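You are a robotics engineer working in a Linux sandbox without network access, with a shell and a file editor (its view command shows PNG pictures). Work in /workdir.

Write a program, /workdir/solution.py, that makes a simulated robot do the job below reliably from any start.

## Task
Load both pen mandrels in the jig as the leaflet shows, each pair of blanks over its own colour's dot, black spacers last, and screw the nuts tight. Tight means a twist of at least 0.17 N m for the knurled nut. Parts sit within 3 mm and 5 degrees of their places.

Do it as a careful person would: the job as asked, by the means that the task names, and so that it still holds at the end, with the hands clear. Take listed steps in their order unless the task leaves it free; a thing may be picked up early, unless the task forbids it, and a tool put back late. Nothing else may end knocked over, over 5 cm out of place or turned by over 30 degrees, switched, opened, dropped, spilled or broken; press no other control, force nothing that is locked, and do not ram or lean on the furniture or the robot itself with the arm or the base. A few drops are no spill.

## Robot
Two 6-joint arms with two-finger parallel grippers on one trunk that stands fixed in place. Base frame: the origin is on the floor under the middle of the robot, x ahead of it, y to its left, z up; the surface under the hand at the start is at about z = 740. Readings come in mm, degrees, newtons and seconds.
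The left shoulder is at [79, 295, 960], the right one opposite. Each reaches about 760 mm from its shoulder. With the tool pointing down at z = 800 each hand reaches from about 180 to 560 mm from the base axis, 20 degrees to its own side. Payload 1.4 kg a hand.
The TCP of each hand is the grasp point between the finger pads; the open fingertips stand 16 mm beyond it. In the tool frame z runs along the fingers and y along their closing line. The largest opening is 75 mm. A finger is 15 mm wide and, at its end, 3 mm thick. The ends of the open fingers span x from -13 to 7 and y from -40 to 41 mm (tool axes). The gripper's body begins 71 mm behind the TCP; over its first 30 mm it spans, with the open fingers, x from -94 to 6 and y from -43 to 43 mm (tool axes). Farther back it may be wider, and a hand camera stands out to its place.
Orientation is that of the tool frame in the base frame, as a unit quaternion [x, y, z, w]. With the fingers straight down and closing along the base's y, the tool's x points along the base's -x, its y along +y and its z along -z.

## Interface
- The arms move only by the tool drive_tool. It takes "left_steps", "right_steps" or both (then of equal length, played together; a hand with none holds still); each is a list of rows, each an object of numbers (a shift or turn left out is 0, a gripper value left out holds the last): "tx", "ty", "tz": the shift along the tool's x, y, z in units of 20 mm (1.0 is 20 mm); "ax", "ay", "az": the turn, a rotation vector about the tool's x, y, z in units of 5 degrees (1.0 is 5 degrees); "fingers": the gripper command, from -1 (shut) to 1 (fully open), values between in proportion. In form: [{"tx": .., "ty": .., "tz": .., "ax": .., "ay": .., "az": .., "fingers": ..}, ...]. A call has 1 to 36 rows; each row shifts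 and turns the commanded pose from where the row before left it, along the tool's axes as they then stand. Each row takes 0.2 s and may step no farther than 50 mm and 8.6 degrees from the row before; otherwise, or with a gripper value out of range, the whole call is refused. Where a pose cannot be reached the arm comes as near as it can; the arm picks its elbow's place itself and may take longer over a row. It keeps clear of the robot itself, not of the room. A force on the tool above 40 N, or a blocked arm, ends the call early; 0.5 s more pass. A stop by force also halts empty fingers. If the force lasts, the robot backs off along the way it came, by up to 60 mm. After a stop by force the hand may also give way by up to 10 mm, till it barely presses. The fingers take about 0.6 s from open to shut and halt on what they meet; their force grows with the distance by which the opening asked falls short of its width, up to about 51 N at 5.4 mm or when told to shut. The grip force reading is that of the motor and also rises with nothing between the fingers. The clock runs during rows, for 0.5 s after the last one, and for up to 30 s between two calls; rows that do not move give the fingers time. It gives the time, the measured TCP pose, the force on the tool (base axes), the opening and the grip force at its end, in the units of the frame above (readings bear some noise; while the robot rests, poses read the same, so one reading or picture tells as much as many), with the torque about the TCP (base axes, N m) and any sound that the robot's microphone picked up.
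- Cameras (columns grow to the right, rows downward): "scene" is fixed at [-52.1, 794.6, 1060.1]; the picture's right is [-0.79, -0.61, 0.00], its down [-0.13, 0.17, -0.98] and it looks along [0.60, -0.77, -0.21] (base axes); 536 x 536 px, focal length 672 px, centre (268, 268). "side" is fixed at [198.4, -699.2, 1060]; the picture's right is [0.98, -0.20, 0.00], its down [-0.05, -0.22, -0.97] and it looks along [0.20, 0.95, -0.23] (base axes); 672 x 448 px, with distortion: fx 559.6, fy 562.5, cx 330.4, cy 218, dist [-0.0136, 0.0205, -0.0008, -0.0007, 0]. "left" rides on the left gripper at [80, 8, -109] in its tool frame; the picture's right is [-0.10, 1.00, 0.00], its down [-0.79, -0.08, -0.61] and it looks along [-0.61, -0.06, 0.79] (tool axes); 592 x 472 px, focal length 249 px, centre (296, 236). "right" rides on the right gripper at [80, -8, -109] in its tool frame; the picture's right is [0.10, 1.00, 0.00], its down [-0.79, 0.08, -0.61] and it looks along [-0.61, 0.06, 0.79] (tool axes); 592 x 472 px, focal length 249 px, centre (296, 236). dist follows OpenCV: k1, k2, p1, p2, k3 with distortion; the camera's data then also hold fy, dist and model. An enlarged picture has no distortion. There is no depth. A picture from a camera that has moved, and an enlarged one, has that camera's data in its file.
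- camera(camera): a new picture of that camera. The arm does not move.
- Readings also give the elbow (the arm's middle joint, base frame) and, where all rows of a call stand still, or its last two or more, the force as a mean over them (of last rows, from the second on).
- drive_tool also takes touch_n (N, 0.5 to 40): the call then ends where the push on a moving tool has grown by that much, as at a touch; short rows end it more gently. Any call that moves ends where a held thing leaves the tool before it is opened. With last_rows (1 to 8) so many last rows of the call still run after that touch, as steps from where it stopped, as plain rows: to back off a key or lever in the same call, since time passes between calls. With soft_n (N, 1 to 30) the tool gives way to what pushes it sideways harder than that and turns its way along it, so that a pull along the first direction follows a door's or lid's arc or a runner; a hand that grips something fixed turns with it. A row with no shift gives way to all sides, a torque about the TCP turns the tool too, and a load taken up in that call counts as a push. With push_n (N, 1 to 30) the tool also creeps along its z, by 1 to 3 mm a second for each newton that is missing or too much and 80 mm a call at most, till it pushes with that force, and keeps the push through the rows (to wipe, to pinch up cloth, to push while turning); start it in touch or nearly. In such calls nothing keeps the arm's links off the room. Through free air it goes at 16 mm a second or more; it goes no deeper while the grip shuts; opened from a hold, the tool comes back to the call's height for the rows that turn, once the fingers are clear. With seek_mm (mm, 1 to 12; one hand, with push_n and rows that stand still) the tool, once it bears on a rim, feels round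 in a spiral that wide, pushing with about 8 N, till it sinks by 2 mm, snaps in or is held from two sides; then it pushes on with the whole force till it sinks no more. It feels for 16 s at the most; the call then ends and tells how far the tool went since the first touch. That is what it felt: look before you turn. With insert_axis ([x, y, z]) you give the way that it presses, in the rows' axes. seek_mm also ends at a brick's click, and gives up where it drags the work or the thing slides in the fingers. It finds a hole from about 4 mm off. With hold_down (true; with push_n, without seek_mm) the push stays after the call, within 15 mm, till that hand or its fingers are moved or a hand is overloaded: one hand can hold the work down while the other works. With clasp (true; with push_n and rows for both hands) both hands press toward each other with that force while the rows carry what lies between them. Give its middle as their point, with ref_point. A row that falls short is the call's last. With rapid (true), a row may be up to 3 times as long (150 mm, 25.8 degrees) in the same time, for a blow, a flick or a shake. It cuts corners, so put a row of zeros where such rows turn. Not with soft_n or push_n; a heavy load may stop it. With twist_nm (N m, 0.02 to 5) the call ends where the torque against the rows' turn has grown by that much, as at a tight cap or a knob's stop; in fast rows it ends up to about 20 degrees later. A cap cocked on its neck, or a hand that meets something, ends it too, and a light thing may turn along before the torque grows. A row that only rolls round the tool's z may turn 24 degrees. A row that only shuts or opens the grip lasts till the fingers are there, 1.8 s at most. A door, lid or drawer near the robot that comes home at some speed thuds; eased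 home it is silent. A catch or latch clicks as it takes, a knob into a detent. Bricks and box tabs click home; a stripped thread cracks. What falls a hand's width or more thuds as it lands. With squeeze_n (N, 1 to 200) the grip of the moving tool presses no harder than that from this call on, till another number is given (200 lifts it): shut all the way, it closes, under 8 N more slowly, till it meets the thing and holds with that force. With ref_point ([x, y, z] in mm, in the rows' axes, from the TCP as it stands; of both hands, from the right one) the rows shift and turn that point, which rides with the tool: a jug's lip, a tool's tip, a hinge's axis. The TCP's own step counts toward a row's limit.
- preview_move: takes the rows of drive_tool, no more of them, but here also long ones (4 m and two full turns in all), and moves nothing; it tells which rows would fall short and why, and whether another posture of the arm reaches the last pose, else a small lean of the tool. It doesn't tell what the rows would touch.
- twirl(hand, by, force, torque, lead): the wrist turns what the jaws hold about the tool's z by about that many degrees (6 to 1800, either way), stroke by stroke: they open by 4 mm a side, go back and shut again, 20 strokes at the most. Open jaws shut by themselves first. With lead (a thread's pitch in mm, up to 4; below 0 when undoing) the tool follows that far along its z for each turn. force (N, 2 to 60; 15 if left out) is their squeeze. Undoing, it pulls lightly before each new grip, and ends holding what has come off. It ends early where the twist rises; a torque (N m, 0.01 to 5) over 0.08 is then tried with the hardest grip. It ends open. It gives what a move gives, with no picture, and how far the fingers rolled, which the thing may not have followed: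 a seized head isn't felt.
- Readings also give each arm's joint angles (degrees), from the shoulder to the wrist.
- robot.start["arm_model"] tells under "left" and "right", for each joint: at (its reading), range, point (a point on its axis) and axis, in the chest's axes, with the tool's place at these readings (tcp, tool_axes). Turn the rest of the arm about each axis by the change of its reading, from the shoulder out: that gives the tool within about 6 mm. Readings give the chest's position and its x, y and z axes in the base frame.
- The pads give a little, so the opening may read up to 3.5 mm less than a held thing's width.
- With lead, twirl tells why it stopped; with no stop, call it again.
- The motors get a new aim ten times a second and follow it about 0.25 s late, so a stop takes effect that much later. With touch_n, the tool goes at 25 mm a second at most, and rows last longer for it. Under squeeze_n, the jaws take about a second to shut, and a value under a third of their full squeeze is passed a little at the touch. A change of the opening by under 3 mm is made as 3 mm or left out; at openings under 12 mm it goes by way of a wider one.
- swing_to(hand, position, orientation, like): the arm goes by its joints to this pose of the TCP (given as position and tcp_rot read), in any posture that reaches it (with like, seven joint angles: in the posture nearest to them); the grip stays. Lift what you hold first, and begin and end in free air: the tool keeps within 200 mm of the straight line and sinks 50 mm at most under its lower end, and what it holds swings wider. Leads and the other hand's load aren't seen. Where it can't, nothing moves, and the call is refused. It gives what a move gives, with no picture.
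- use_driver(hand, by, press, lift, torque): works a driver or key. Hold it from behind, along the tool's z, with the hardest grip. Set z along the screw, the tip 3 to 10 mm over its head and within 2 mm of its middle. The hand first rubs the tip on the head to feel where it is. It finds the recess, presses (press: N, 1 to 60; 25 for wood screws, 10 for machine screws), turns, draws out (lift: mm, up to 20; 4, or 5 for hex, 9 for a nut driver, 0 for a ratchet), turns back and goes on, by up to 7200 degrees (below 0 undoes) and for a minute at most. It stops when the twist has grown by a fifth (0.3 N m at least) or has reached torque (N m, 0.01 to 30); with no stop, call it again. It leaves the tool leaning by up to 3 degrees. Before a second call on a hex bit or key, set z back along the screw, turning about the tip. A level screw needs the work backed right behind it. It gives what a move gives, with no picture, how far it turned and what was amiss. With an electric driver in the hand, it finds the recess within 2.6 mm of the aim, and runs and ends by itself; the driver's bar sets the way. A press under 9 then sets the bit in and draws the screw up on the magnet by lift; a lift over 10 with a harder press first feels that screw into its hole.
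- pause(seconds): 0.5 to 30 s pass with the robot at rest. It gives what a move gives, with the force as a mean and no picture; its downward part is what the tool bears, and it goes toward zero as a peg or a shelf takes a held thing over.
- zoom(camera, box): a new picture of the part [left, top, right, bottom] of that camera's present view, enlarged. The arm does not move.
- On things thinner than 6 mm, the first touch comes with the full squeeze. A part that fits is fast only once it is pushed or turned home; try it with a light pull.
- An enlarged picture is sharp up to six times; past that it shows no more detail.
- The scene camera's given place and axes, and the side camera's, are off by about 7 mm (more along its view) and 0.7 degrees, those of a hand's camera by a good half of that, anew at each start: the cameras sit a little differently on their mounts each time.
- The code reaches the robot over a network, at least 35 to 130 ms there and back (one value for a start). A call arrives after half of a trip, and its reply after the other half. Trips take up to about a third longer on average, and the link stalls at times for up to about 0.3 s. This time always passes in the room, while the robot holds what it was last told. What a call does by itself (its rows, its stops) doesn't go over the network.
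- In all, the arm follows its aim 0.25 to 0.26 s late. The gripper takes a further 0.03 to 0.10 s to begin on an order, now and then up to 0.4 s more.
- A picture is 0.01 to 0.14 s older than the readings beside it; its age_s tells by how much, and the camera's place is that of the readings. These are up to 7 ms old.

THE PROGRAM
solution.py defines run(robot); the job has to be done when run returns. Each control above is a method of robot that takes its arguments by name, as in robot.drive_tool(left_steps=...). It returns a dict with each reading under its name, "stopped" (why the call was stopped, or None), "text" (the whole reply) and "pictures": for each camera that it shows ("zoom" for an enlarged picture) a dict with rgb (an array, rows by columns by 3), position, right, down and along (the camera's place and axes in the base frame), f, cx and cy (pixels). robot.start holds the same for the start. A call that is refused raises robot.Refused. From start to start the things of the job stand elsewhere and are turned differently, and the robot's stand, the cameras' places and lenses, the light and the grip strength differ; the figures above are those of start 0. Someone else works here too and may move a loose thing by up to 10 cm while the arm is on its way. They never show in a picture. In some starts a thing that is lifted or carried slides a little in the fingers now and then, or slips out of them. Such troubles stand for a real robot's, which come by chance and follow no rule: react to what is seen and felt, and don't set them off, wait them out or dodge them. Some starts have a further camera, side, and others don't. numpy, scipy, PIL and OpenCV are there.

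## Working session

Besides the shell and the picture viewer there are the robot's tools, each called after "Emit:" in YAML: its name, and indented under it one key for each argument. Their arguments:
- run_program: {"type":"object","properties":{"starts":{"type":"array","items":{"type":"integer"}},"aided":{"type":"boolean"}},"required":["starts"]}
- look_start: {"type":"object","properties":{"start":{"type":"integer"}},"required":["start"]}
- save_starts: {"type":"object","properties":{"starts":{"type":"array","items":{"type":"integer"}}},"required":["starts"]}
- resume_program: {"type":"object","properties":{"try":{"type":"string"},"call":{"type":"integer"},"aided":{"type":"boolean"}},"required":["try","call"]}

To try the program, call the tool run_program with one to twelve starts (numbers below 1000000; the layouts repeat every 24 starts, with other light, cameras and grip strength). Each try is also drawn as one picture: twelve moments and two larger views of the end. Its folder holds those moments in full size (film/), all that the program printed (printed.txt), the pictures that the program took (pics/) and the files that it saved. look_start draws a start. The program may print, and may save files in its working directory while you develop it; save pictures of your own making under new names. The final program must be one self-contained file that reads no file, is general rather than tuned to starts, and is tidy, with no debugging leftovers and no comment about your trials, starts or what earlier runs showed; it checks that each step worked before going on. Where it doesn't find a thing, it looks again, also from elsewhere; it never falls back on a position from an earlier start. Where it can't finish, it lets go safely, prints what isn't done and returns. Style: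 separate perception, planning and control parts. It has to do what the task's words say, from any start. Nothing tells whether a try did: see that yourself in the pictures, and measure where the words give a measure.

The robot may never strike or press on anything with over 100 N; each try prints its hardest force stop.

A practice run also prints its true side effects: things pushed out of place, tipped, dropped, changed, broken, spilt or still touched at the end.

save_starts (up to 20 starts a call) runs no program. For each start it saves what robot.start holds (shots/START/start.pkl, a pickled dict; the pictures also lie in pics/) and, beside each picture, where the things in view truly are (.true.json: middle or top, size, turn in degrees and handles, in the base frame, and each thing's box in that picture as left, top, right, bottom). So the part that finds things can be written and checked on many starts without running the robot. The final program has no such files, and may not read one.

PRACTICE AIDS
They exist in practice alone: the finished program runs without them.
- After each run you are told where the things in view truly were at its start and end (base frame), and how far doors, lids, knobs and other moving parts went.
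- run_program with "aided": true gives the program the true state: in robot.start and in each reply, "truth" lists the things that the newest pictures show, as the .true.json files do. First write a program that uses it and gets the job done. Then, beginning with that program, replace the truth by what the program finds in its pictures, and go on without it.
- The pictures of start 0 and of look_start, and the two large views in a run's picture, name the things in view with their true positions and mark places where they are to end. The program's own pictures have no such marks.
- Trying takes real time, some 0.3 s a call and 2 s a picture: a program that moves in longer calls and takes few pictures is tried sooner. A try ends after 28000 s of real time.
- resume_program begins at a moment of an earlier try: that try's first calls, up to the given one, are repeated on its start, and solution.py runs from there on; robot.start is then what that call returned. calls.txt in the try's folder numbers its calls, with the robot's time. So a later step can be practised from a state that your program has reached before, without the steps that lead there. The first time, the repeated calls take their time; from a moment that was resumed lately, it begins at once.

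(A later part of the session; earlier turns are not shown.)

```bash
cd /workdir; cat src/a_base.py; sed -n 1,330p src/d_planning.py
```

```text
"""Load two pen mandrels in their jig and screw the nuts tight.

Lengths are in mm and angles in degrees, in the robot's base frame.  The file has four parts:
perception, the arms' calibration, planning and control, followed by the job itself.
"""
from contextlib import suppress
from copy import copy
from dataclasses import dataclass, field, replace
from functools import cached_property, partial
from itertools import combinations, product, starmap

import cv2
import numpy as np
from scipy.sparse.csgraph import dijkstra
from scipy.spatial.transform import Rotation

# ======================================================================================
# Dimensions of the kit and of the hand
# ======================================================================================

TABLE = 740.0
AREA = ((190.0, 760.0), (-680.0, 680.0))                         # the table within the arms' reach
UP = np.array([0.0, 0.0, 1.0])

PARTS = {"steel": (6.5, 11.0), "brass": (8.0, 12.0), "spacer": (7.5, 16.0), "nut": (12.5, 11.0),
         "yellow": (9.5, 50.0), "purple": (9.5, 50.0)}           # half width and height
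BLANKS = ("yellow", "purple")
COUNTS = {"mandrel": 2, "steel": 4, "brass": 2, "spacer": 2, "nut": 2, "yellow": 2, "purple": 2}
ORDER = ("mandrel", "steel", "blank", "brass", "blank", "steel", "spacer", "nut")
WEIGHTS = {"steel": 0.08, "brass": 0.16, "spacer": 0.1, "nut": 0.4, "yellow": 0.2, "purple": 0.2, "mandrel": 2.0}
CHAMFERS = {"steel": 0.45, "brass": 0.5, "spacer": 0.5, "nut": 0.9}
BLANK_CHAMFERS = (1.1, 0.6)                              # along it, and round its ends
BORE, BORE_MOUTH = 3.3, 4.15

JIG_HEIGHT, JIG_HALF, JIG_FOOT = 67.0, (33.0, 85.0), (47.0, 99.0)
SOCKET_OFFSET, SOCKET_MOUTH, DOT_OFFSET, DOT_RADIUS = 55.0, 13.3, 23.5, 6.5
RACK_HEIGHT, RACK_HALF, RACK_FOOT, RACK_PITCH = 56.0, (56.0, 23.0), (80.0, 36.0), 68.0
FOOT_HEIGHT, RACK_SEAT = 8.0, 11.0
SOCKET_DEPTH, HEX_TURN = 10.0, 0.0

MANDREL, SHANK, COLLAR_TOP, FIRST_SEAT = 240.0, 46.0, 72.0, 73.5   # measured from its lower end
THREAD, PITCH, NUT_START = 16.0, 1.0, 228.5
ROD_RADIUS, COLLAR_FLAT, SHANK_RADIUS, SHANK_END = 3.1, 11.0, 8.75, 7.7

HEIGHTS = {"jig": JIG_HEIGHT, "rack": RACK_HEIGHT, "socket": 0.0, "mandrel": MANDREL,
           **{kind: height for kind, (_, height) in PARTS.items()}}

FULL_GAP = 75.0


class Trouble(Exception):
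    """A step did not work."""


class Unseen(Trouble):
    """A look did not show what it should."""


class Slid(Unseen):
    """A mandrel has slid through the fingers."""


class Barred(Trouble):
    """An arm finds no way to a pose."""


class Stopped(Trouble):
    """The robot ended a move early."""


class Short(Stopped, Barred):
    """The robot found a pose to be out of its reach."""


class Retry(Trouble):
    """A step did not work, but the map is still right."""


class Hopeless(Exception):
    """The job can't be finished."""


# ======================================================================================
# Geometry
# ======================================================================================

def unit(v):
    return v / (np.linalg.norm(v, axis=-1, keepdims=True) + 1e-12)


def turned(vector):
    """Matrices of rotation vectors that are given in degrees."""
    vector = np.asarray(vector, float)
    flat = Rotation.from_rotvec(np.radians(vector.reshape(-1, 3))).as_matrix()
    return flat.reshape(vector.shape + (3,))


def turn_of(matrix):
    """Rotation vectors, in degrees, of matrices."""
    flat = Rotation.from_matrix(matrix.reshape(-1, 3, 3)).as_rotvec(degrees=True)
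    return flat.reshape(matrix.shape[:-1])


def yawed(angle):
    return turned(np.multiply.outer(angle, UP))


def heading(angle):
    return yawed(angle)[..., 0]


def bearing(v):
    return np.degrees(np.arctan2(v[..., 1], v[..., 0]))


def wrap(angle, period=360.0):
    return (angle + period / 2) % period - period / 2


def evenly(limit, step):
    """Values from -limit to limit, about step apart, with zero among them."""
    count = int(limit / step + 0.5)
    return np.arange(-count, count + 1) * limit / max(count, 1)


def feeling_round(radius):
    """Level offsets to try in turn: none at first, then round a circle."""
    return [np.zeros(3), *(radius * heading(np.array([180.0, 0, 90, 270, 135, 315, 45, 225])))]


def level_distance(a, b):
    return np.linalg.norm((np.asarray(a) - b)[..., :2], axis=-1)


def tool_axes(azimuth, tilt, spin=0.0):
    """The tool leaning by tilt from straight down toward azimuth, then rolled by spin."""
    return (yawed(azimuth) @ turned(np.multiply.outer(180.0 - np.asarray(tilt), [0, 1, 0]))
            @ yawed(spin))


def pose_of(place, axes):
    """Homogeneous matrices of places and axes."""
    place, axes = np.asarray(place, float), np.asarray(axes, float)
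    pose = np.zeros(np.broadcast_shapes(place.shape[:-1], axes.shape[:-2]) + (4, 4))
    pose[..., :3, :3], pose[..., :3, 3], pose[..., 3, 3] = axes, place, 1.0
    return pose


def shifted(pose, shift):
    return pose_of(pose[..., :3, 3] + shift, pose[..., :3, :3])


def swung(pose, centre, angles):
    """A pose turned about the upright through centre, rising and sinking as on the thread."""
    return pose_of(centre + np.multiply.outer(angles, UP) * PITCH / 360, yawed(angles)) @ shifted(pose, -centre)


def carried(pose, points):
    """Points given in a pose's own axes, in the frame of that pose."""
    return points @ np.swapaxes(pose[..., :3, :3], -1, -2) + pose[..., None, :3, 3]


def difference(goal, pose):
    """The shift and the turn that take pose to goal."""
    turn = turn_of(goal[..., :3, :3] @ np.swapaxes(pose[..., :3, :3], -1, -2))
    return np.concatenate([goal[..., :3, 3] - pose[..., :3, 3], turn], -1)


@dataclass(eq=False)
class Body:
    """A rigid thing; `at` is the middle of its lower face."""
    kind: str
    at: np.ndarray
    axes: np.ndarray = field(default_factory=lambda: np.eye(3))
    score: float = 0.0
    colours: tuple = ()
    feature: object = None                               # the piece of it that is looked for, if not all
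    pivot: float = None                                  # the height of that piece

    def point(self, local):
        return self.at + np.asarray(local, float) @ self.axes.T

    def local(self, point):
        return (point - self.at) @ self.axes

    @property
    def yaw(self):
        return bearing(self.axes[:, 0])

    @property
    def lying(self):
        return abs(self.axes[2, 2]) < 0.5

    @property
    def height(self):
        return HEIGHTS[self.kind]

    @property
    def middle(self):
        return self.point([0, 0, self.height / 2 if self.pivot is None else self.pivot])

    @property
    def top(self):
        return self.point([0, 0, self.height])

    @property
    def pose(self):
        return pose_of(self.at, self.axes)

    def moved(self, shift, turn=(0, 0, 0)):
        """A copy that is shifted, and turned about its middle."""
        turn = turned(turn)
        return replace(self, at=self.middle + shift + turn @ (self.at - self.middle), axes=turn @ self.axes)

    def flipped(self):
        """A copy of a lying body that is turned end for end."""
        return self.moved(0.0, 180 * UP)

    def posed(self, pose):
        return replace(self, at=pose[:3, 3].copy(), axes=pose[:3, :3].copy())

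# ======================================================================================
# Planning
# ======================================================================================

FAR = 60.0                                               # clearances count up to this


def finger_balls():
    """Balls (x, y, z, radius) that fill one finger; y counts from its inner face."""
    balls = []
    for z in (14, 10.5, 6, 0.5, -6, -14, -23, -33, -44, -56):
        radius = (3 + 0.3 * (16 - z)) / 2
        low, high = np.interp(z, [-56, -44, -23, 14], [-98, -84, -44, -6.5]) + 1.3 * radius, 6.5 - radius
        balls += [(x, radius, z, radius) for x in np.linspace(low, high, int((high - low) / radius / 1.6) + 2)]
    return np.array(balls)


FINGER_BALLS = finger_balls()
HAND_BALLS = np.array([(x, y, -75, 14) for x in (-83, -63, -44, -25, -5) for y in (-32, -11, 11, 32)]
                      + [(-80, 0, -96, 16)] + [(-43, 0, z, 31) for z in (-105, -130, -155, -178)]
                      + [(x, 0, -118, 9) for x in (0, 14, 28, 42, 56, 70)])
CAMERA_BALL = np.array([0, 0, -12, 19.0])                # in the camera's axes


def prisms(body):
    """Rounded prisms (half x, half y, rounding, low, high) that bound a body."""
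    if body.kind == "jig":
        return [(*JIG_HALF, 0, 0, JIG_HEIGHT), (*JIG_FOOT, 0, 0, FOOT_HEIGHT)]
    if body.kind == "rack":
        return [(*RACK_HALF, 0, 0, RACK_HEIGHT), (*RACK_FOOT, 0, 0, FOOT_HEIGHT)]
    if body.kind == "mandrel":
        return [(0, 0, SHANK_RADIUS, 0, SHANK), (0, 0, COLLAR_FLAT * 1.15, SHANK, COLLAR_TOP),
                (0, 0, ROD_RADIUS, COLLAR_TOP, MANDREL)]
    radius, height = PARTS[body.kind]
    return [(radius, radius, 0, 0, height) if body.kind in BLANKS else (0, 0, radius, 0, height)]


def block(low, high):
    """An upright box as a solid."""
    return pose_of(np.add(low, high) / 2, np.eye(3)), np.subtract(high, low) / 2, 0.0


def solids_of(body, slack=0.0):
    """A blank, which tips over easily, is given a berth; the jig and the rack may be given slack."""
    berth = 2.5 if body.kind in BLANKS else -slack * (body.kind in ("jig", "rack"))
    return [(pose_of(body.point([0, 0, (low + high) / 2]), body.axes), np.array([x, y, (high - low) / 2 + berth]),
             rounding + berth) for x, y, rounding, low, high in prisms(body)]


def column(place, radius, height=75.0):
    return pose_of(place + height / 2 * UP, np.eye(3)), np.array([0, 0, height / 2]), radius


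def balls_of(body):
    """Balls that cover a body, in the frame that it is posed in."""
    balls = []
    for x, y, rounding, low, high in prisms(body):
        radius = np.hypot(x, y) + rounding
        inset = min(radius, (high - low) / 2)
        for z in np.linspace(low + inset, high - inset, int((high - low) / (radius + 6)) + 1):
            balls.append((*body.point([0, 0, z]), radius))
    return np.array(balls)


def hulls_of(body):
    """Sets of points whose hulls cover a body."""
    hulls = []
    for x, y, rounding, low, high in prisms(body):
        corners = np.array(list(product({x, -x}, {y, -y}, (low - 0.5, high + 0.5))))
        hulls.append(body.point(np.vstack(corners[:, None] + arc(rounding + 1 + min(x, 10) / 4, 0, 12)[:, :3])))
    return hulls


def finger_hulls(pose, gap):
    """Sets of points whose hulls cover the ends of the fingers."""
    corners = np.array([(x, gap / 2 + y, z) for z, thick, low in ((18, 5, -9), (-14, 15, -36)) for x in (low, 9) for y in (-2, thick)])
    return [carried(pose, corners * [1, side, 1]) for side in (1, -1)]


def distances(points, solids):
    """From each point to the nearest solid."""
    flat = points.reshape(-1, 3)
    nearest = np.full(len(flat), 2 * FAR)
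    columns = np.ascontiguousarray(flat.T)
    for pose, half, rounding in solids:
        bounds = np.abs(pose[:3, :3]) @ (half + [rounding, rounding, 0]) + 1.5 * FAR
        near = np.flatnonzero((np.abs(columns - pose[:3, 3:]) < bounds[:, None]).all(0))
        x, y, z = np.abs(pose[:3, :3].T @ (columns[:, near] - pose[:3, 3:])) - half[:, None]
        side = np.hypot(np.maximum(x, 0), np.maximum(y, 0)) + np.minimum(np.maximum(x, y), 0) - rounding
        gap = np.hypot(np.maximum(side, 0), np.maximum(z, 0)) + np.minimum(np.maximum(side, z), 0)
        nearest[near] = np.minimum(nearest[near], gap)
    return nearest.reshape(points.shape[:-1])


class World:
    """What is known to be on the table."""
    STAND = [block((-200, -420, 770), (160, 420, 850))]
    UNSEEN = [block((AREA[0][0], -1000, TABLE), (1200, 1000, TABLE + RACK_SEAT + MANDREL + 5))]

    def __init__(self):
        self.bodies, self.jig, self.clutter = [], None, list(self.UNSEEN)
        self.stacks, self.spots, self.mishaps = [], None, []

    def solids(self, without=(), slack=0.0):
        return self.STAND + self.clutter + [solid for body in self.bodies if body not in without
                                            for solid in solids_of(body, slack)]

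    def screens(self):
        return [solid for body in self.fixtures for solid in solids_of(body)]

    def of_kind(self, *kinds):
        return [body for body in self.bodies if body.kind in kinds]

    @property
    def fixtures(self):
        return self.of_kind("jig", "rack")

    def loose(self, *kinds):
        """Those that are not yet in the jig."""
        return [body for body in self.of_kind(*kinds) if not any(body in stack.bodies for stack in self.stacks)]

    def missing(self):
        """The kinds of which the map holds too few."""
        return [kind for kind, count in COUNTS.items() if len(self.of_kind(kind)) < count]

    def misgivings(self, chain, poses):
        """What it costs to use tool poses like those at which a step has failed."""
        return sum(3.0 * (np.linalg.norm(difference(poses, pose) * TURN_WEIGHT, axis=-1) < 90)
                   for other, pose in self.mishaps if other is chain)

    def changed(self, without, added=()):
        other = copy(self)
        other.bodies = [body for body in self.bodies if body not in without] + list(added)
        return other

    def mark_spots(self):
        """Places to put a part down at: those amid the things that stand on the table."""
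        known = np.array([body.at[:2] for body in self.bodies], np.float32)
        grid = np.stack(np.meshgrid(*[np.arange(*ends, 20.0) for ends in AREA], TABLE), -1).reshape(-1, 3)
        hull = cv2.convexHull(known)
        self.spots = grid[[cv2.pointPolygonTest(hull, (x, y), True) > 5 for x, y, _ in grid]]


def arm_balls(chain, joints, gap, load=None):
    """Centres and radii of balls that cover forearm, hand and load."""
    links = chain.links(joints)
    tool = links[..., 5, :, :] @ chain.tool
    camera = [*carried(chain.mount(), CAMERA_BALL[None, :3])[0], CAMERA_BALL[3]]
    balls = np.vstack([FINGER_BALLS, FINGER_BALLS * [1, -1, 1, 1], HAND_BALLS, camera] + ([balls_of(load)] if load else []))
    sides = np.sign(balls[:, 1:2]) * (np.arange(len(balls)) < 2 * len(FINGER_BALLS))[:, None]
    centres = carried(tool, balls[:, :3]) + sides * (np.asarray(gap)[..., None] / 2 * tool[..., :3, 1])[..., None, :]
    elbow, wrist, knuckle, palm = np.moveaxis(chain.riding(links, chain.points)[..., 2:, :], -2, 0)
    limb = [wrist + share * (elbow - wrist) for share in (0, 0.17, 0.34, 0.5)] + [knuckle + (knuckle - palm) / 3]
    return np.concatenate([centres, np.stack(limb, -2)], -2), np.r_[balls[:, 3], [48] * len(limb)]


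def clearance(chain, joints, solids, gap, load=None, table=True):
    """How far the arm, with this opening and load, stays from the solids and from the table."""
    centres, radii = arm_balls(chain, joints, gap, load)
    room = distances(centres, solids) - radii
    above = centres[..., 2] - radii - TABLE
    above[..., :0 if table else 2 * len(FINGER_BALLS)] = FAR
    return np.minimum(np.minimum(room, above).min(-1), FAR)


# ---- Ways through free air -------------------------------------------------------------

LEVERS = np.array([9.0, 9.0, 7.0, 4.5, 3.5, 2.5])        # mm that a degree of each joint may move the hand


def span(a, b):
    return np.linalg.norm((a - b) * LEVERS, axis=-1)


def route(chain, start, goal, solids, gap, load=None, margin=22.0):
    """Joint poses from start to goal that keep the margin; near their ends, as much of it as can be gained."""
    ends = clearance(chain, np.array([start, goal]), solids, gap, load)
    places = chain.pose(np.array([start, goal]))[:, :3, 3]

    def free(joints):
        away = np.linalg.norm(chain.pose(joints)[:, None, :3, 3] - places, axis=-1)
        return clearance(chain, joints, solids, gap, load) >= np.minimum(margin, (ends - 1.5 + gain * away).min(1))

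    def passable(a, b):
        return free(np.linspace(a, b, int(span(a, b) / 14) + 3)[1:-1]).all()

    def shortened(way):
        last = next(k for k in range(len(way) - 1, 0, -1) if k == 1 or passable(way[0], way[k]))
        return [way[0]] + (shortened(way[last:]) if last < len(way) - 1 else [way[last]])

    random = np.random.default_rng(0)
    for gain, count in ((0.2, 300), (0.08, 300), (0.08, 900)):
        if passable(start, goal):
            return [start, goal]
        share = np.clip(random.uniform(-0.4, 1.4, (count, 1)), 0, 1)
        scatter = (random.normal(size=(count, 6)) - [0, 0.8, 0, 0, 0, 0]) * random.uniform(2, 28, (count, 1)) * [0.4, 1, 1, 0.4, 0.4, 0.3]
        scatter[:, 3] -= scatter[:, 1:3].sum(1) * random.uniform(0.5, 1, count)   # the hand keeps most of its lean
        nodes = np.clip(start + share * (goal - start) + scatter, *chain.limits.T)
        nodes = np.vstack([start, goal, nodes[free(nodes)]])
        tightness = clearance(chain, nodes, solids, gap, load).clip(10) ** -2.0
        costs, checked = (span(nodes[:, None], nodes) ** 2 + 60 ** 2) * (tightness + tightness[:, None]), set()
        for _ in range(200):
            before = dijkstra(costs, indices=1, return_predecessors=True)[1]
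            if before[0] < 0:
                break
            way = [0]
            while way[-1] != 1:
                way.append(before[way[-1]])
            barred = [pair for pair in zip(way, way[1:]) if pair not in checked and not passable(*nodes[list(pair)])]
            if not barred:
                return shortened(nodes[way])
            checked.update(zip(way, way[1:]))
            for a, b in barred:
                costs[a, b] = costs[b, a] = 0
    return None


def paced(way, step):
    """Joint poses along a way, at most step apart, easing in and out."""
    lengths = np.r_[0, np.cumsum([max(span(a, b), np.abs(a - b).sum() * step / 7.5) for a, b in zip(way, way[1:])])]
    marks = [0.0]
    while marks[-1] < lengths[-1] or len(marks) < 2:
        corner = np.abs(lengths - marks[-1]).min()
        marks.append(min(lengths[-1], marks[-1] + min(step, step / 3 + corner / 2)))
    return np.stack([np.interp(marks[1:], lengths, column) for column in np.transpose(way)], -1)


# ---- Places to look from ---------------------------------------------------------------

OVER_FLOOR = 6.0 * UP                                    # where a small part would show


def perches_of(fixture):
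    """Places over the top and the foot of the jig or the rack, where a dropped part may come to rest."""
    (x, y, _, _, top), (foot_x, foot_y, _, _, foot) = prisms(fixture)
    plate = [(u, v, top) for u, v in product(evenly(x - 8, 17), evenly(y - 8, 17))]
    ledge = [(u, v, foot) for u, v in product(evenly(foot_x - 7, 17), evenly(foot_y - 7, 17)) if abs(u) > x or abs(v) > y]
    return fixture.point(plate + ledge) + OVER_FLOOR


def in_sight(chain, joints, points, solids):
    """How well each pose's wide view would show each point, from 0 to 1."""
    cameras = chain.pose(joints) @ chain.mount()
    rays = points - cameras[:, None, :3, 3]
    local, length = rays @ cameras[:, :3, :3], np.linalg.norm(rays, axis=-1)
    across, down = np.moveaxis(local[..., :2] / np.maximum(local[..., 2:], 1), -1, 0)
    quality = ((np.abs(across) < 1.08) & (down > -0.86) & (down < -0.2)
               & (rays[..., 2] < -0.42 * length)) * np.clip((620 - length) / 200, 0, 1)
    rows, columns = np.nonzero(quality)
    toward = rays[rows, columns] / rays[rows, columns][:, 2:]
    for rise in (12, 32, 55):
        quality[rows, columns] *= distances(points[columns] + rise * toward, solids) > 4
    return quality


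def from_a_corner(chain, joints, body, solids):
    """How well each pose would show a body from all of its three axes at once."""
    eyes = (chain.pose(joints) @ chain.mount())[:, :3, 3]
    return in_sight(chain, joints, body.middle[None], solids)[:, 0] * np.abs(unit(body.local(eyes))).min(1)


def viewpoints(chain, world, count, lowest, tilts, random):
    """Random poses in free air, with the hand no lower than lowest and leaning within tilts."""
    azimuth, reach = random.uniform(-85, 85, count), random.uniform(230, 600, count)
    places = chain.points[0] * [1, 1, 0] + heading(azimuth) * reach[:, None]
    places[:, 2] = random.uniform(lowest, 1060, count)
    axes = tool_axes(azimuth + random.normal(0, 22, count), random.uniform(*tilts, count),
                     random.normal(0, 1, count) * random.choice([10, 50], count))
    joints, reached = chain.solve(pose_of(places, axes), rounds=10)
    joints = joints[reached & (places[:, 0] > AREA[0][0] + 10)]
    return joints[clearance(chain, joints, world.solids(), FULL_GAP) > 28]


# ---- Grips and transfers ---------------------------------------------------------------

AZIMUTHS = np.arange(0.0, 360.0, 10.0)
STAND_OFF = 45.0                                         # from where the hand comes to a rod, and leaves it
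EASY = 10.0                                              # transfers that cost less leave the hand ample room
ROD_PINCH, SHALLOW_PINCH = (-1, 0, 3), (-1.5, 0, 14)     # the shallow one is for parts that touch a wall
BRUSH = 6.0                                              # how far the fingers may be bent aside by the jig
JAW_ROOM = 6.0                                           # between each open finger and the thing


@dataclass(frozen=True)
class Grip:
    """The tool leans by tilt from a thing's axis; its point pinch lies on that axis at height."""
    tilt: float
    height: float
    pinch: tuple
    cost: float = 0.0
    lean: float = 0.0                                    # sideways; the closing fingers tip the thing by as much
    askew: float = 0.0                                   # from the faces of a blank
    spin: float = 0.0                                    # round the fingers

    def tool(self, azimuth):
        """The tool's pose in the thing's axes."""
        axes = yawed(azimuth + self.askew) @ turned([self.lean, 0, 0]) @ tool_axes(0, self.tilt, self.spin)
        return pose_of(self.height * UP - axes @ self.pinch, axes)

    @property
    def endwise(self):
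        return abs(self.spin) == 90

    def opening(self, body):
        """The gap with which the fingers come to a body."""
        return (body.height if self.endwise else width_of(body, self.askew)) + 2 * JAW_ROOM


def lying_grips(body):
    """The grips with which a thing that lies can be taken from above, to be stood up."""
    if body.kind == "mandrel":
        return [Grip(tilt, height, (-1, 0, 7), abs(tilt - 90) / 15 + abs(height - 200) / 15, spin=spin)
                for tilt, height, spin in product((55, 72, 90, 108, 125), (182, 196, 210), (0, 180))]
    if body.kind in BLANKS:
        return [Grip(tilt, 42, (0, 0, 10), (tilt - 58) / 4) for tilt in (58, 65, 72)]
    return [Grip(tilt, body.height / 2, (0, 0, 13), abs(tilt - 68) / 8 + abs(askew) / 6, askew=askew)
            for tilt, askew in product((60, 68, 76), (0, 15, -15))]


def shifting_grips(body):
    """The grips, across it or by its ends, with which a part that lies can be moved as it lies."""
    grip, grips = partial(Grip, height=body.height / 2, pinch=(1.5, 0, 10 if body.kind in BLANKS else 12)), []
    for side, lean in product((1, -1), (-25, -12, 0, 14, 28, 42)):
        grips += [grip(90, cost=1 + abs(lean) / 20, askew=-side * lean, spin=side * 90)]
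        grips += [grip(90 + side * lean, cost=abs(lean) / 20 + abs(askew) / 6, askew=askew, spin=90 - side * 90)
                  for askew in ((0,) if body.kind in BLANKS else (0, 18, -18))]
    return grips + [replace(each, pinch=SHALLOW_PINCH, cost=each.cost + 4) for each in grips if 42 in (abs(each.askew), abs(each.tilt - 90))]
```

```bash
cd /workdir; sed -n 330,740p src/d_planning.py
```

```text
def steepest(body):
    """How far the tool can lean while it stands a part on the table."""
    return 57 if body.kind in BLANKS else 47


def grips_for(body):
    """The grips with which a thing can be fitted."""
    if body.lying:
        return lying_grips(body)
    if body.kind == "mandrel":
        return [Grip(tilt, height, ROD_PINCH, abs(tilt - 62) / 10 + (height - 105) / 40)
                for tilt in (57, 62, 68, 75) for height in (105, 135)]
    if body.kind in BLANKS:
        return [Grip(tilt, height, (0, 0, 7), abs(tilt - 48) / 8 + (height - 30) / 10)
                for tilt, height in ((30, 30), (37, 30), (43, 30), (48, 30), (52, 38), (43, 38), (57, 42))]
    return [Grip(tilt, 8.2 + 1.5 * (body.kind == "spacer"), (1.5, 0, 12), abs(tilt - 45) / 8) for tilt in (25, 32, 39, 45, 49)]


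def relay_grips(body):
    """The grips with which a part can be moved to a better place."""
    if body.lying:
        return shifting_grips(body)
    tilts = (4, 15, 25, 32, 39, 45)
    if body.kind in BLANKS:
        return [Grip(tilt, 38, (0, 0, 7), abs(lean) / 3 + 3 * (askew != 0), lean, askew) for tilt in tilts
                for lean, askew in ((0, 0), (10, 0), (-10, 0), (0, 22), (0, 45), (0, -22))]
    usual = [Grip(tilt, min(body.height - 3.3, height) + tilt / 90 + abs(lean) / 9, (1.5, 0, 12),
                  abs(lean) / 5 + (height - 8) / 4, lean)
             for tilt in tilts for lean in (0, 10, -10, 20, -20) for height in (8, 14)[:1 + (body.kind == "spacer")]]
    return (usual + [Grip(tilt, 8.2, SHALLOW_PINCH, 4) for tilt in (43, 48)]
            + [Grip(tilt, 8.2, (1.5, 0, 12), tilt / 15) for tilt in (56, 64) if body.at[2] > TABLE + 40])


WRENCH_GRIPS = [Grip(tilt, 5.5, (-2, 0, 5), abs(tilt - 45) / 10) for tilt in (39, 45, 52, 60)]


def width_of(body, askew=0.0):
    """How far a body keeps the fingers apart."""
    across = np.abs(heading(askew * (body.kind in BLANKS))).sum()
    return 2 * across * (ROD_RADIUS if body.kind == "mandrel" else PARTS[body.kind][0])


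def forward(poses):
    """The level direction in which the fingers point."""
    return unit(np.cross(poses[..., :3, 1], UP))


def slack_of(chain, joints):
    return np.minimum(joints - chain.limits[:, 0], chain.limits[:, 1] - joints).min(-1)


def stance_costs(chain, poses, stages, solids, gaps):
    """What it costs to work at each tool pose, by way of stages (back, up, least room); inf if barred."""
    costs, rows = np.zeros(poses.shape[:-2]), np.ones(poses.shape[:-2], bool)
    joints, gaps, elbow = chain.guess(poses), np.broadcast_to(gaps, costs.shape), 180.0
    for back, up, least in stages:
        joints[rows], reached = chain.solve(shifted(poses[rows], up * UP - back * forward(poses[rows])), joints[rows], 10)
        rows[rows], elbow = reached, np.minimum(elbow, joints[..., 2])
        if not rows.any():
            break
        room = clearance(chain, joints[rows], solids, gaps[rows], table=False)
        slack = slack_of(chain, joints[rows])
        costs[rows] += 6 / np.clip(room - least + 1, 0.1, 14) + 3 / (np.minimum(slack, 15) + 1)
        rows[rows] = (room > least) & (slack > 1)
        if not rows.any():
            break
    stretch = np.maximum(level_distance(poses[..., :3, 3], chain.points[0]) - 500, 0) / 90
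    costs += (np.abs(joints[..., 4] - 90) / 45) ** 2 + stretch ** 2 + np.clip((62 - elbow) / 10, 0, 2.5) ** 2
    return np.where(rows, costs, np.inf)


def hidden_share(chain, poses, body, solids):
    """How much of a part the solids hide from the camera at each tool pose."""
    eyes = (poses @ chain.mount())[..., None, :3, 3]
    radius, *ends = (PARTS[body.kind][0], 1, body.height) if body.kind in PARTS else (ROD_RADIUS, 175, 205)
    marks = body.point(np.vstack([arc(radius, z, 4)[:, :3] for z in np.linspace(*ends, 3)]))
    shares = np.linspace(0.05, 0.85, 18)[:, None, None, None, None]
    return (distances(marks + shares * (eyes - marks), solids) < 2).any(0).mean(-1)


def hover_height(body, grip):
    """How far above its grip the hand first stops."""
    return 30 if body.lying else body.height - grip.height + 22


def pick_costs(chain, world, body, grips):
    """Costs of taking a body up, or of putting it down, by grip and azimuth."""
    cornered = body.kind in PARTS and (body.lying or distances(body.at[None], world.screens())[0] < 12)
    solids, costs = world.solids([body], BRUSH * cornered), np.full((len(grips), len(AZIMUTHS)), np.inf)
    columns = AZIMUTHS == 90 if body.lying else AZIMUTHS % (90 if body.kind in BLANKS else 10) == 0
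    poses = body.pose @ np.array([grip.tool(AZIMUTHS[columns]) for grip in grips])
    if body.kind == "mandrel" and not body.lying:
        stages, hidden = ((0, 0, 8), (STAND_OFF, 0, 8), (0, RACK_HEIGHT, 8)), 0.0
    else:
        high = np.array([hover_height(body, grip) for grip in grips])
        stages = ((0, 0, 2.5), (0, high.max() / 2, 2.5), (0, high.max(), 5))
        hidden = hidden_share(chain, shifted(poses, high[:, None, None] * UP), body, solids)
        hidden = np.where(hidden > 0.3, np.inf, 10 * hidden) + 2 * hidden_share(chain, poses, body, solids)
    gaps = np.c_[[grip.opening(body) for grip in grips]]
    costs[:, columns] = stance_costs(chain, poses, stages, solids, gaps) + hidden + world.misgivings(chain, poses)
    if body.kind == "mandrel" and body.lying:
        ways = np.array([raised(chain, pose, body, grip.height) for pose, grip in zip(poses[:, 0], grips)])
        costs[:, columns] += stance_costs(chain, ways, ((0, 0, 5),), solids, gaps).mean(1, keepdims=True) / 2
    return costs + np.c_[[grip.cost for grip in grips]]


def standing_cost(arms, world, part):
    """What it costs to take a part that lies, so that it can be stood up."""
    return min(99, *(pick_costs(arm.chain, world, part, lying_grips(part)).min() for arm in arms))


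def handier(arms, world, body):
    """A part that lies is the same from both ends; this gives it the way round that suits the hands."""
    ways_round = [body, body.flipped()] if body.lying and body.kind in PARTS else []
    return min(ways_round, key=partial(standing_cost, arms, world), default=body)


def clockwise_runs(costs):
    """For how many azimuths in a row, clockwise from each, the costs stay low."""
    return np.cumprod([np.roll(costs < 9, k, -1) for k in range(16)], 0).sum(0)


def fit_costs(chain, world, body, grips, stack):
    """Costs of fitting a body at its place in the jig, by grip and by azimuth from the jig's x."""
    poses = pose_of(stack.entry(body), world.jig.axes) @ np.array([grip.tool(AZIMUTHS) for grip in grips])
    depth = min(stack.entry(body)[2] - stack.seat(body)[2], 80)
    solids = world.solids((body, *stack.bodies))
    stages = ((0, 32, 10), (0, 0, 10), (0, -depth / 2, 8), (0, -depth, 6), (STAND_OFF, -depth, 8))
    costs = stance_costs(chain, poses, stages, solids, width_of(body) + 2 * JAW_ROOM) + world.misgivings(chain, poses)
    if body.kind in BLANKS:
        costs += 6 * (AZIMUTHS % 90 > 0) + np.abs(wrap(AZIMUTHS, 90)) / 10
    if body.kind == "nut":                               # its first turn should be a long one
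        steps = clockwise_runs(costs)
        costs = np.where(steps > 4, costs / 2 + (16 - steps) / 3, np.inf)
    return costs


def outlooks(arm, world, tool, place):
    """Poses to both sides of this one from which the camera shows a place past what the hand holds."""
    ahead, found = forward(tool), []
    aside, back = np.array(list(product((45, 35, 25), range(70, 131, 10)))).T
    for left in (np.cross(UP, ahead), np.cross(ahead, UP)):
        poses = shifted(tool, np.outer(aside, left) - np.outer(back, ahead))
        cameras = poses @ arm.chain.mount()
        _, down, along = np.einsum("ni,nij->jn", place - cameras[:, :3, 3], cameras[:, :3, :3])
        joints, reached = arm.chain.solve(poses)
        room = clearance(arm.chain, joints, world.solids(), arm.gap, arm.load)
        usable = reached & (room > 10) & (down > -0.8 * along)
        if usable.any():
            found.append(poses[usable][(np.minimum(room, 17) + aside / 4 - back / 20)[usable].argmax()])
    return sorted(found, key=lambda pose: level_distance(pose[:3, 3], arm.pose[:3, 3]))


def free_depth(arm, pose, most, world):
    """How far the hand can sink from a pose, with a rod between its fingers."""
    depths = np.arange(most, 0, -2.0)[::-1]
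    joints, reached = arm.chain.solve(shifted(pose, -np.outer(depths, UP)), arm.joints)
    free = reached & (clearance(arm.chain, joints, world.solids(), arm.gap + 8) > 3.5)
    return depths[np.cumprod(free) > 0].max(initial=0.0)


def free_turn(arm, pose, centre, solids):
    """How far the hand can swing from a pose, clockwise round the upright through centre."""
    angles = -np.arange(3.0, 160, 3)
    joints, reached = arm.chain.solve(swung(pose, centre, angles))
    free = (reached & (slack_of(arm.chain, joints) > 2) & (np.abs(joints[:, 4] - 90) < 60)
            & (clearance(arm.chain, joints, solids, 50) > 8))
    return angles[np.cumprod(free) > 0].min(initial=0.0)


def best_wrench(arms, world, stack):
    """The arm, grip and azimuth from which a nut on its rod can be turned farthest at a stroke."""
    nut, options = stack.bodies[-1], []
    poses = pose_of(nut.at, np.eye(3)) @ np.array([grip.tool(AZIMUTHS) for grip in WRENCH_GRIPS])
    for arm in arms:
        costs = stance_costs(arm.chain, poses, ((0, 0, 8), (0, -8, 8), (STAND_OFF, 0, 8)), world.solids(stack.bodies), 50)
        costs = costs / 3 - clockwise_runs(costs) + np.c_[[grip.cost for grip in WRENCH_GRIPS]]
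        grip, azimuth = np.unravel_index(costs.argmin(), costs.shape)
        options.append((costs.min(), arm, WRENCH_GRIPS[grip], AZIMUTHS[azimuth]))
    return min(options, key=lambda option: option[0])[1:]


class Stack:
    """One socket of the jig and what stands in it, from the mandrel up."""

    def __init__(self, jig, side):
        self.colour, self.bodies = jig.colours[side > 0], []
        self.socket, self.tight = jig.point([0, side * SOCKET_OFFSET, JIG_HEIGHT]), False

    @property
    def needs(self):
        """The kind of thing that comes next; None when all are on."""
        kind = (*ORDER, None)[len(self.bodies)]
        return self.colour if kind == "blank" else kind

    @property
    def filled(self):
        """How high up the mandrel its parts reach."""
        return FIRST_SEAT + sum(part.height for part in self.bodies[1:])

    def shift(self, change):
        for body in self.bodies:
            body.at = body.at + change

    def entry(self, body):
        """Where the body's lower face meets the socket or the rod."""
        return self.bodies[0].top if self.bodies and body.kind != "mandrel" else self.socket

    def seat(self, body):
        if body.kind == "mandrel":
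            return self.socket - (SHANK + SOCKET_DEPTH) * UP
        return self.bodies[0].point(self.filled * UP)


@dataclass(eq=False)
class Transfer:
    """One arm takes a body with a grip and brings it to a stack, to a spot on the table, or only upright."""
    arm: object
    body: Body
    grip: Grip
    taking: float                                        # azimuths, in the body's and in the goal's axes
    leaving: float
    goal: object
    cost: float


def best_transfer(arm, body, grips, taking, leaving, goal):
    """The cheapest pairing of the costs of taking a body and of leaving it."""
    costs = taking[:, :, None] + leaving[:, None, :]
    if body.kind == "mandrel":                           # its hexagon has to meet the socket's
        costs = costs + np.where((AZIMUTHS[:, None] - AZIMUTHS - HEX_TURN) % 60 == 0, 0, np.inf)
    grip, first, second = np.unravel_index(costs.argmin(), costs.shape)
    return Transfer(arm, body, grips[grip], AZIMUTHS[first], AZIMUTHS[second], goal, costs.min())


def cheapest(transfers):
    return min((each for each in transfers if each and each.cost < np.inf), key=lambda each: each.cost, default=None)


def direct_transfer(arms, world, bodies, stack):
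    """The best way to bring one of the bodies to the stack in one go; None if there is none."""
    options = []
    for arm, body in product(arms, bodies):
        if body.lying:
            continue
        grips = grips_for(body)
        taking = pick_costs(arm.chain, world, body, grips)
        if np.isfinite(taking).any():
            options.append(best_transfer(arm, body, grips, taking, fit_costs(arm.chain, world, body, grips, stack), stack))
    return cheapest(options)


def raising(arms, world, mandrel):
    """The best way to take up a mandrel that lies; None if there is none."""
    grips = lying_grips(mandrel)
    return cheapest(best_transfer(arm, mandrel, grips, pick_costs(arm.chain, world, mandrel, grips),
                                  np.zeros((len(grips), len(AZIMUTHS))), None) for arm in arms)


def within_reach(arms, world, body, most=np.inf):
    """Whether a hand can take a part up at less than this cost."""
    return any(pick_costs(arm.chain, world, body, grips).min() < most
               for grips in (grips_for(body), relay_grips(body))[:1 + (body.kind in PARTS)] for arm in arms)


def placings(world, body, spot, upright):
    """Ways to put a part down on a spot."""
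    if upright:
        return [replace(body, at=spot, axes=yawed(world.jig.yaw + yaw)) for yaw in (0, 30, -30)[:1 + 2 * (body.kind in BLANKS)]]
    return [body.moved(spot + PARTS[body.kind][0] * UP - body.middle, yaw * UP) for yaw in (0, 50, -50, 100, -100, 150, -150)]


def relay(arms, world, body, suits, upright=True):
    """A way to move a part to a free spot, where suits(world, part) holds; None if there is none."""
    grips, ways = lying_grips(body) if body.lying and upright else relay_grips(body), []
    for arm in arms:
        taking = pick_costs(arm.chain, world, body, grips)
        best = [k for k in np.argsort(taking.min(1))[:6] if taking[k].min() < np.inf]
        leaving = [replace(grips[k], lean=0, tilt=min(grips[k].tilt, steepest(body))) if upright else grips[k] for k in best]
        ways += [(arm, [grips[k] for k in best], leaving, taking[best])] * bool(best)
    room = distances(world.spots + 8 * UP, world.solids([body]))
    order = np.argsort(level_distance(world.spots, world.jig.point([-140, 0, 0])) / 8 - np.minimum(room, 70))
    found = []
    for spot in world.spots[order][room[order] > 30][:80 * bool(ways)]:
        if any(level_distance(spot, option.goal.middle) < 35 for option in found):
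            continue
        for moved in placings(world, body, spot, upright):
            after = world.changed([body], [moved])
            option = cheapest(best_transfer(arm, body, grips, taking, pick_costs(arm.chain, after, moved, leaving), moved)
                              for arm, grips, leaving, taking in ways)
            if option and suits(after, moved):
                found.append(option)
                break
        if len(found) > 2:
            break
    return cheapest(found)


def blockers_of(arms, world, body):
    """The fewest neighbours that keep the hands from a part; none if moving them would not help."""
    blockers = sorted((other for other in world.loose(*PARTS) if other is not body and level_distance(other.at, body.at) < 190),
                      key=lambda other: -level_distance(other.at, body.at))
    if within_reach(arms, world, body) or not within_reach(arms, world.changed(blockers), body):
        return []
    for other in list(blockers):
        if within_reach(arms, world.changed([each for each in blockers if each is not other]), body):
            blockers.remove(other)
    return blockers


def clear_way(arms, world, body, depth=1):
    """A way to move one of the neighbours that keep the hands from a part."""
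    blockers = blockers_of(arms, world, body)
    option = cheapest(relay(arms, world, other, lambda after, _: within_reach(arms, after.changed(blockers), body))
                      for other in blockers)
    return option or cheapest(clear_way(arms, world, other, depth - 1) for other in blockers if depth)


def suiting(arms, stacks, most):
    """A test of whether a part can be taken to one of the stacks at less than this cost."""
    def suits(world, part):
        direct = cheapest(direct_transfer(arms, world, [part], stack) for stack in stacks)
        return direct is not None and direct.cost < most
    return suits


def bring_out(arms, world, bodies, stacks):
    """A step toward having one of these parts where it can be taken to one of the stacks."""
    for most in (EASY, np.inf):
        option = cheapest(relay(arms, world, body, suiting(arms, stacks, most)) for body in bodies)
        if option:
            return option
    return (cheapest(relay(arms, world, body, lambda after, part: standing_cost(arms, after, part) < 6, upright=False)
                     for body in bodies if body.lying) or cheapest(clear_way(arms, world, body) for body in bodies))


def raised(chain, pose, mandrel, height):
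    """Poses by which a hand that holds a lying mandrel at this height draws it up till it hangs."""
    ways = -np.outer(np.linspace(0, height, 9), mandrel.axes[:, 2])
    level = ways[np.abs(level_distance(pose[:3, 3] + ways, chain.points[0]) - 370).argmin()]
    angles = np.radians(np.arange(15.0, 91, 15))[:, None]
    return shifted(pose, (1 - np.cos(angles)) * level + np.sin(angles) * height * UP)


def hanging_pose(arm, pose):
    """The steep pose of the tool at this place from which its camera best sees a hanging mandrel."""
    poses = pose_of(pose[:3, 3], tool_axes(bearing(forward(pose)), np.array([28.0, 18, 8, 0])))
    joints, reached = arm.chain.solve(poses, arm.joints)
    return poses[np.argmax(reached & (slack_of(arm.chain, joints) > 3))]


def hole_under(world, place):
    """Where a mandrel stands that has slid into a hole right under this place; None if there is no hole."""
    rack = world.of_kind("rack")[0]
    floors = ([rack.point([side * RACK_PITCH / 2, 0, RACK_SEAT]) for side in (1, -1)]
              + [stack.socket - SHANK * UP for stack in world.stacks])
    return next((floor for floor in floors if level_distance(floor, place) < 12), None)


def parking_pose(arm, world):
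    """The pose of the held mandrel on the nearest free spot from which it can be taken again."""
    spots = world.spots[distances(world.spots + 8 * UP, world.solids()) > 25]
    to_tool, options = np.linalg.inv(arm.load.pose), []
    for spot in sorted(spots, key=lambda spot: level_distance(spot, arm.held.at)):
        azimuths = bearing(spot - arm.chain.points[0]) + np.array([0.0, 25, -25]) - bearing(forward(to_tool))
        poses = pose_of(spot, yawed(azimuths))
        stages = ((0, 0, 10), (0, JIG_HEIGHT + 14, 10), (STAND_OFF, 0, 10))
        costs = stance_costs(arm.chain, poses @ to_tool, stages, world.solids(), FULL_GAP / 2)
        if costs.min() < np.inf and within_reach([arm], world, arm.load.posed(poses[costs.argmin()]), 7):
            room = distances(spot[None] + 8 * UP, world.solids())[0]
            options.append((costs.min() + level_distance(spot, arm.held.at) / 40 - min(room, 60) / 10, poses[costs.argmin()]))
        if len(options) > 7:
            break
    return min(options, key=lambda option: option[0], default=(0, None))[1]


def shut_in(arms, world):
    """The parts that the hands could hardly get at with the mandrels in the jig, and the stacks as they then are."""
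    later = world.changed(world.loose("mandrel", *PARTS))
    stacks = [copy(stack) for stack in world.stacks]
    for stack in stacks:
        mandrel = Body("mandrel", np.zeros(3))
        stack.bodies = [replace(mandrel, at=stack.seat(mandrel))]
        later.clutter = later.clutter + [column(stack.socket, 18, MANDREL - SHANK)]
    return [part for part in world.loose(*PARTS) if not within_reach(arms, later, part, 8)], stacks


def next_transfer(arms, world):
    """What to move next, going through the leaflet's steps on both mandrels in turn."""
    level = min(len(stack.bodies) for stack in world.stacks)
    stacks = [stack for stack in world.stacks if len(stack.bodies) == level]
    urgent, later = [part for part in world.loose(*PARTS) if part.at[2] > TABLE + 40], stacks
    if not any(stack.bodies for stack in world.stacks):
        urgent, later = shut_in(arms, world)
    for part in urgent:                                  # they would only get harder to reach
        early = bring_out(arms, world, [part], later)
        if early:
            return early
    option = (cheapest(raising(arms, world, mandrel) for mandrel in world.loose("mandrel") if mandrel.lying)
              or cheapest(direct_transfer(arms, world, world.loose(stack.needs), stack) for stack in stacks))
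    if option is None and level == 0:
        return cheapest(clear_way(arms, world, mandrel) for mandrel in world.loose("mandrel"))
    if option is None:
        return cheapest(bring_out(arms, world, world.loose(stack.needs), [stack]) for stack in stacks)
    if level > 0 and option.cost > EASY + 1:
        detour = relay(arms, world, option.body, suiting(arms, [option.goal], EASY))
        return detour if detour and detour.cost + 3 < option.cost else option
    return option
```

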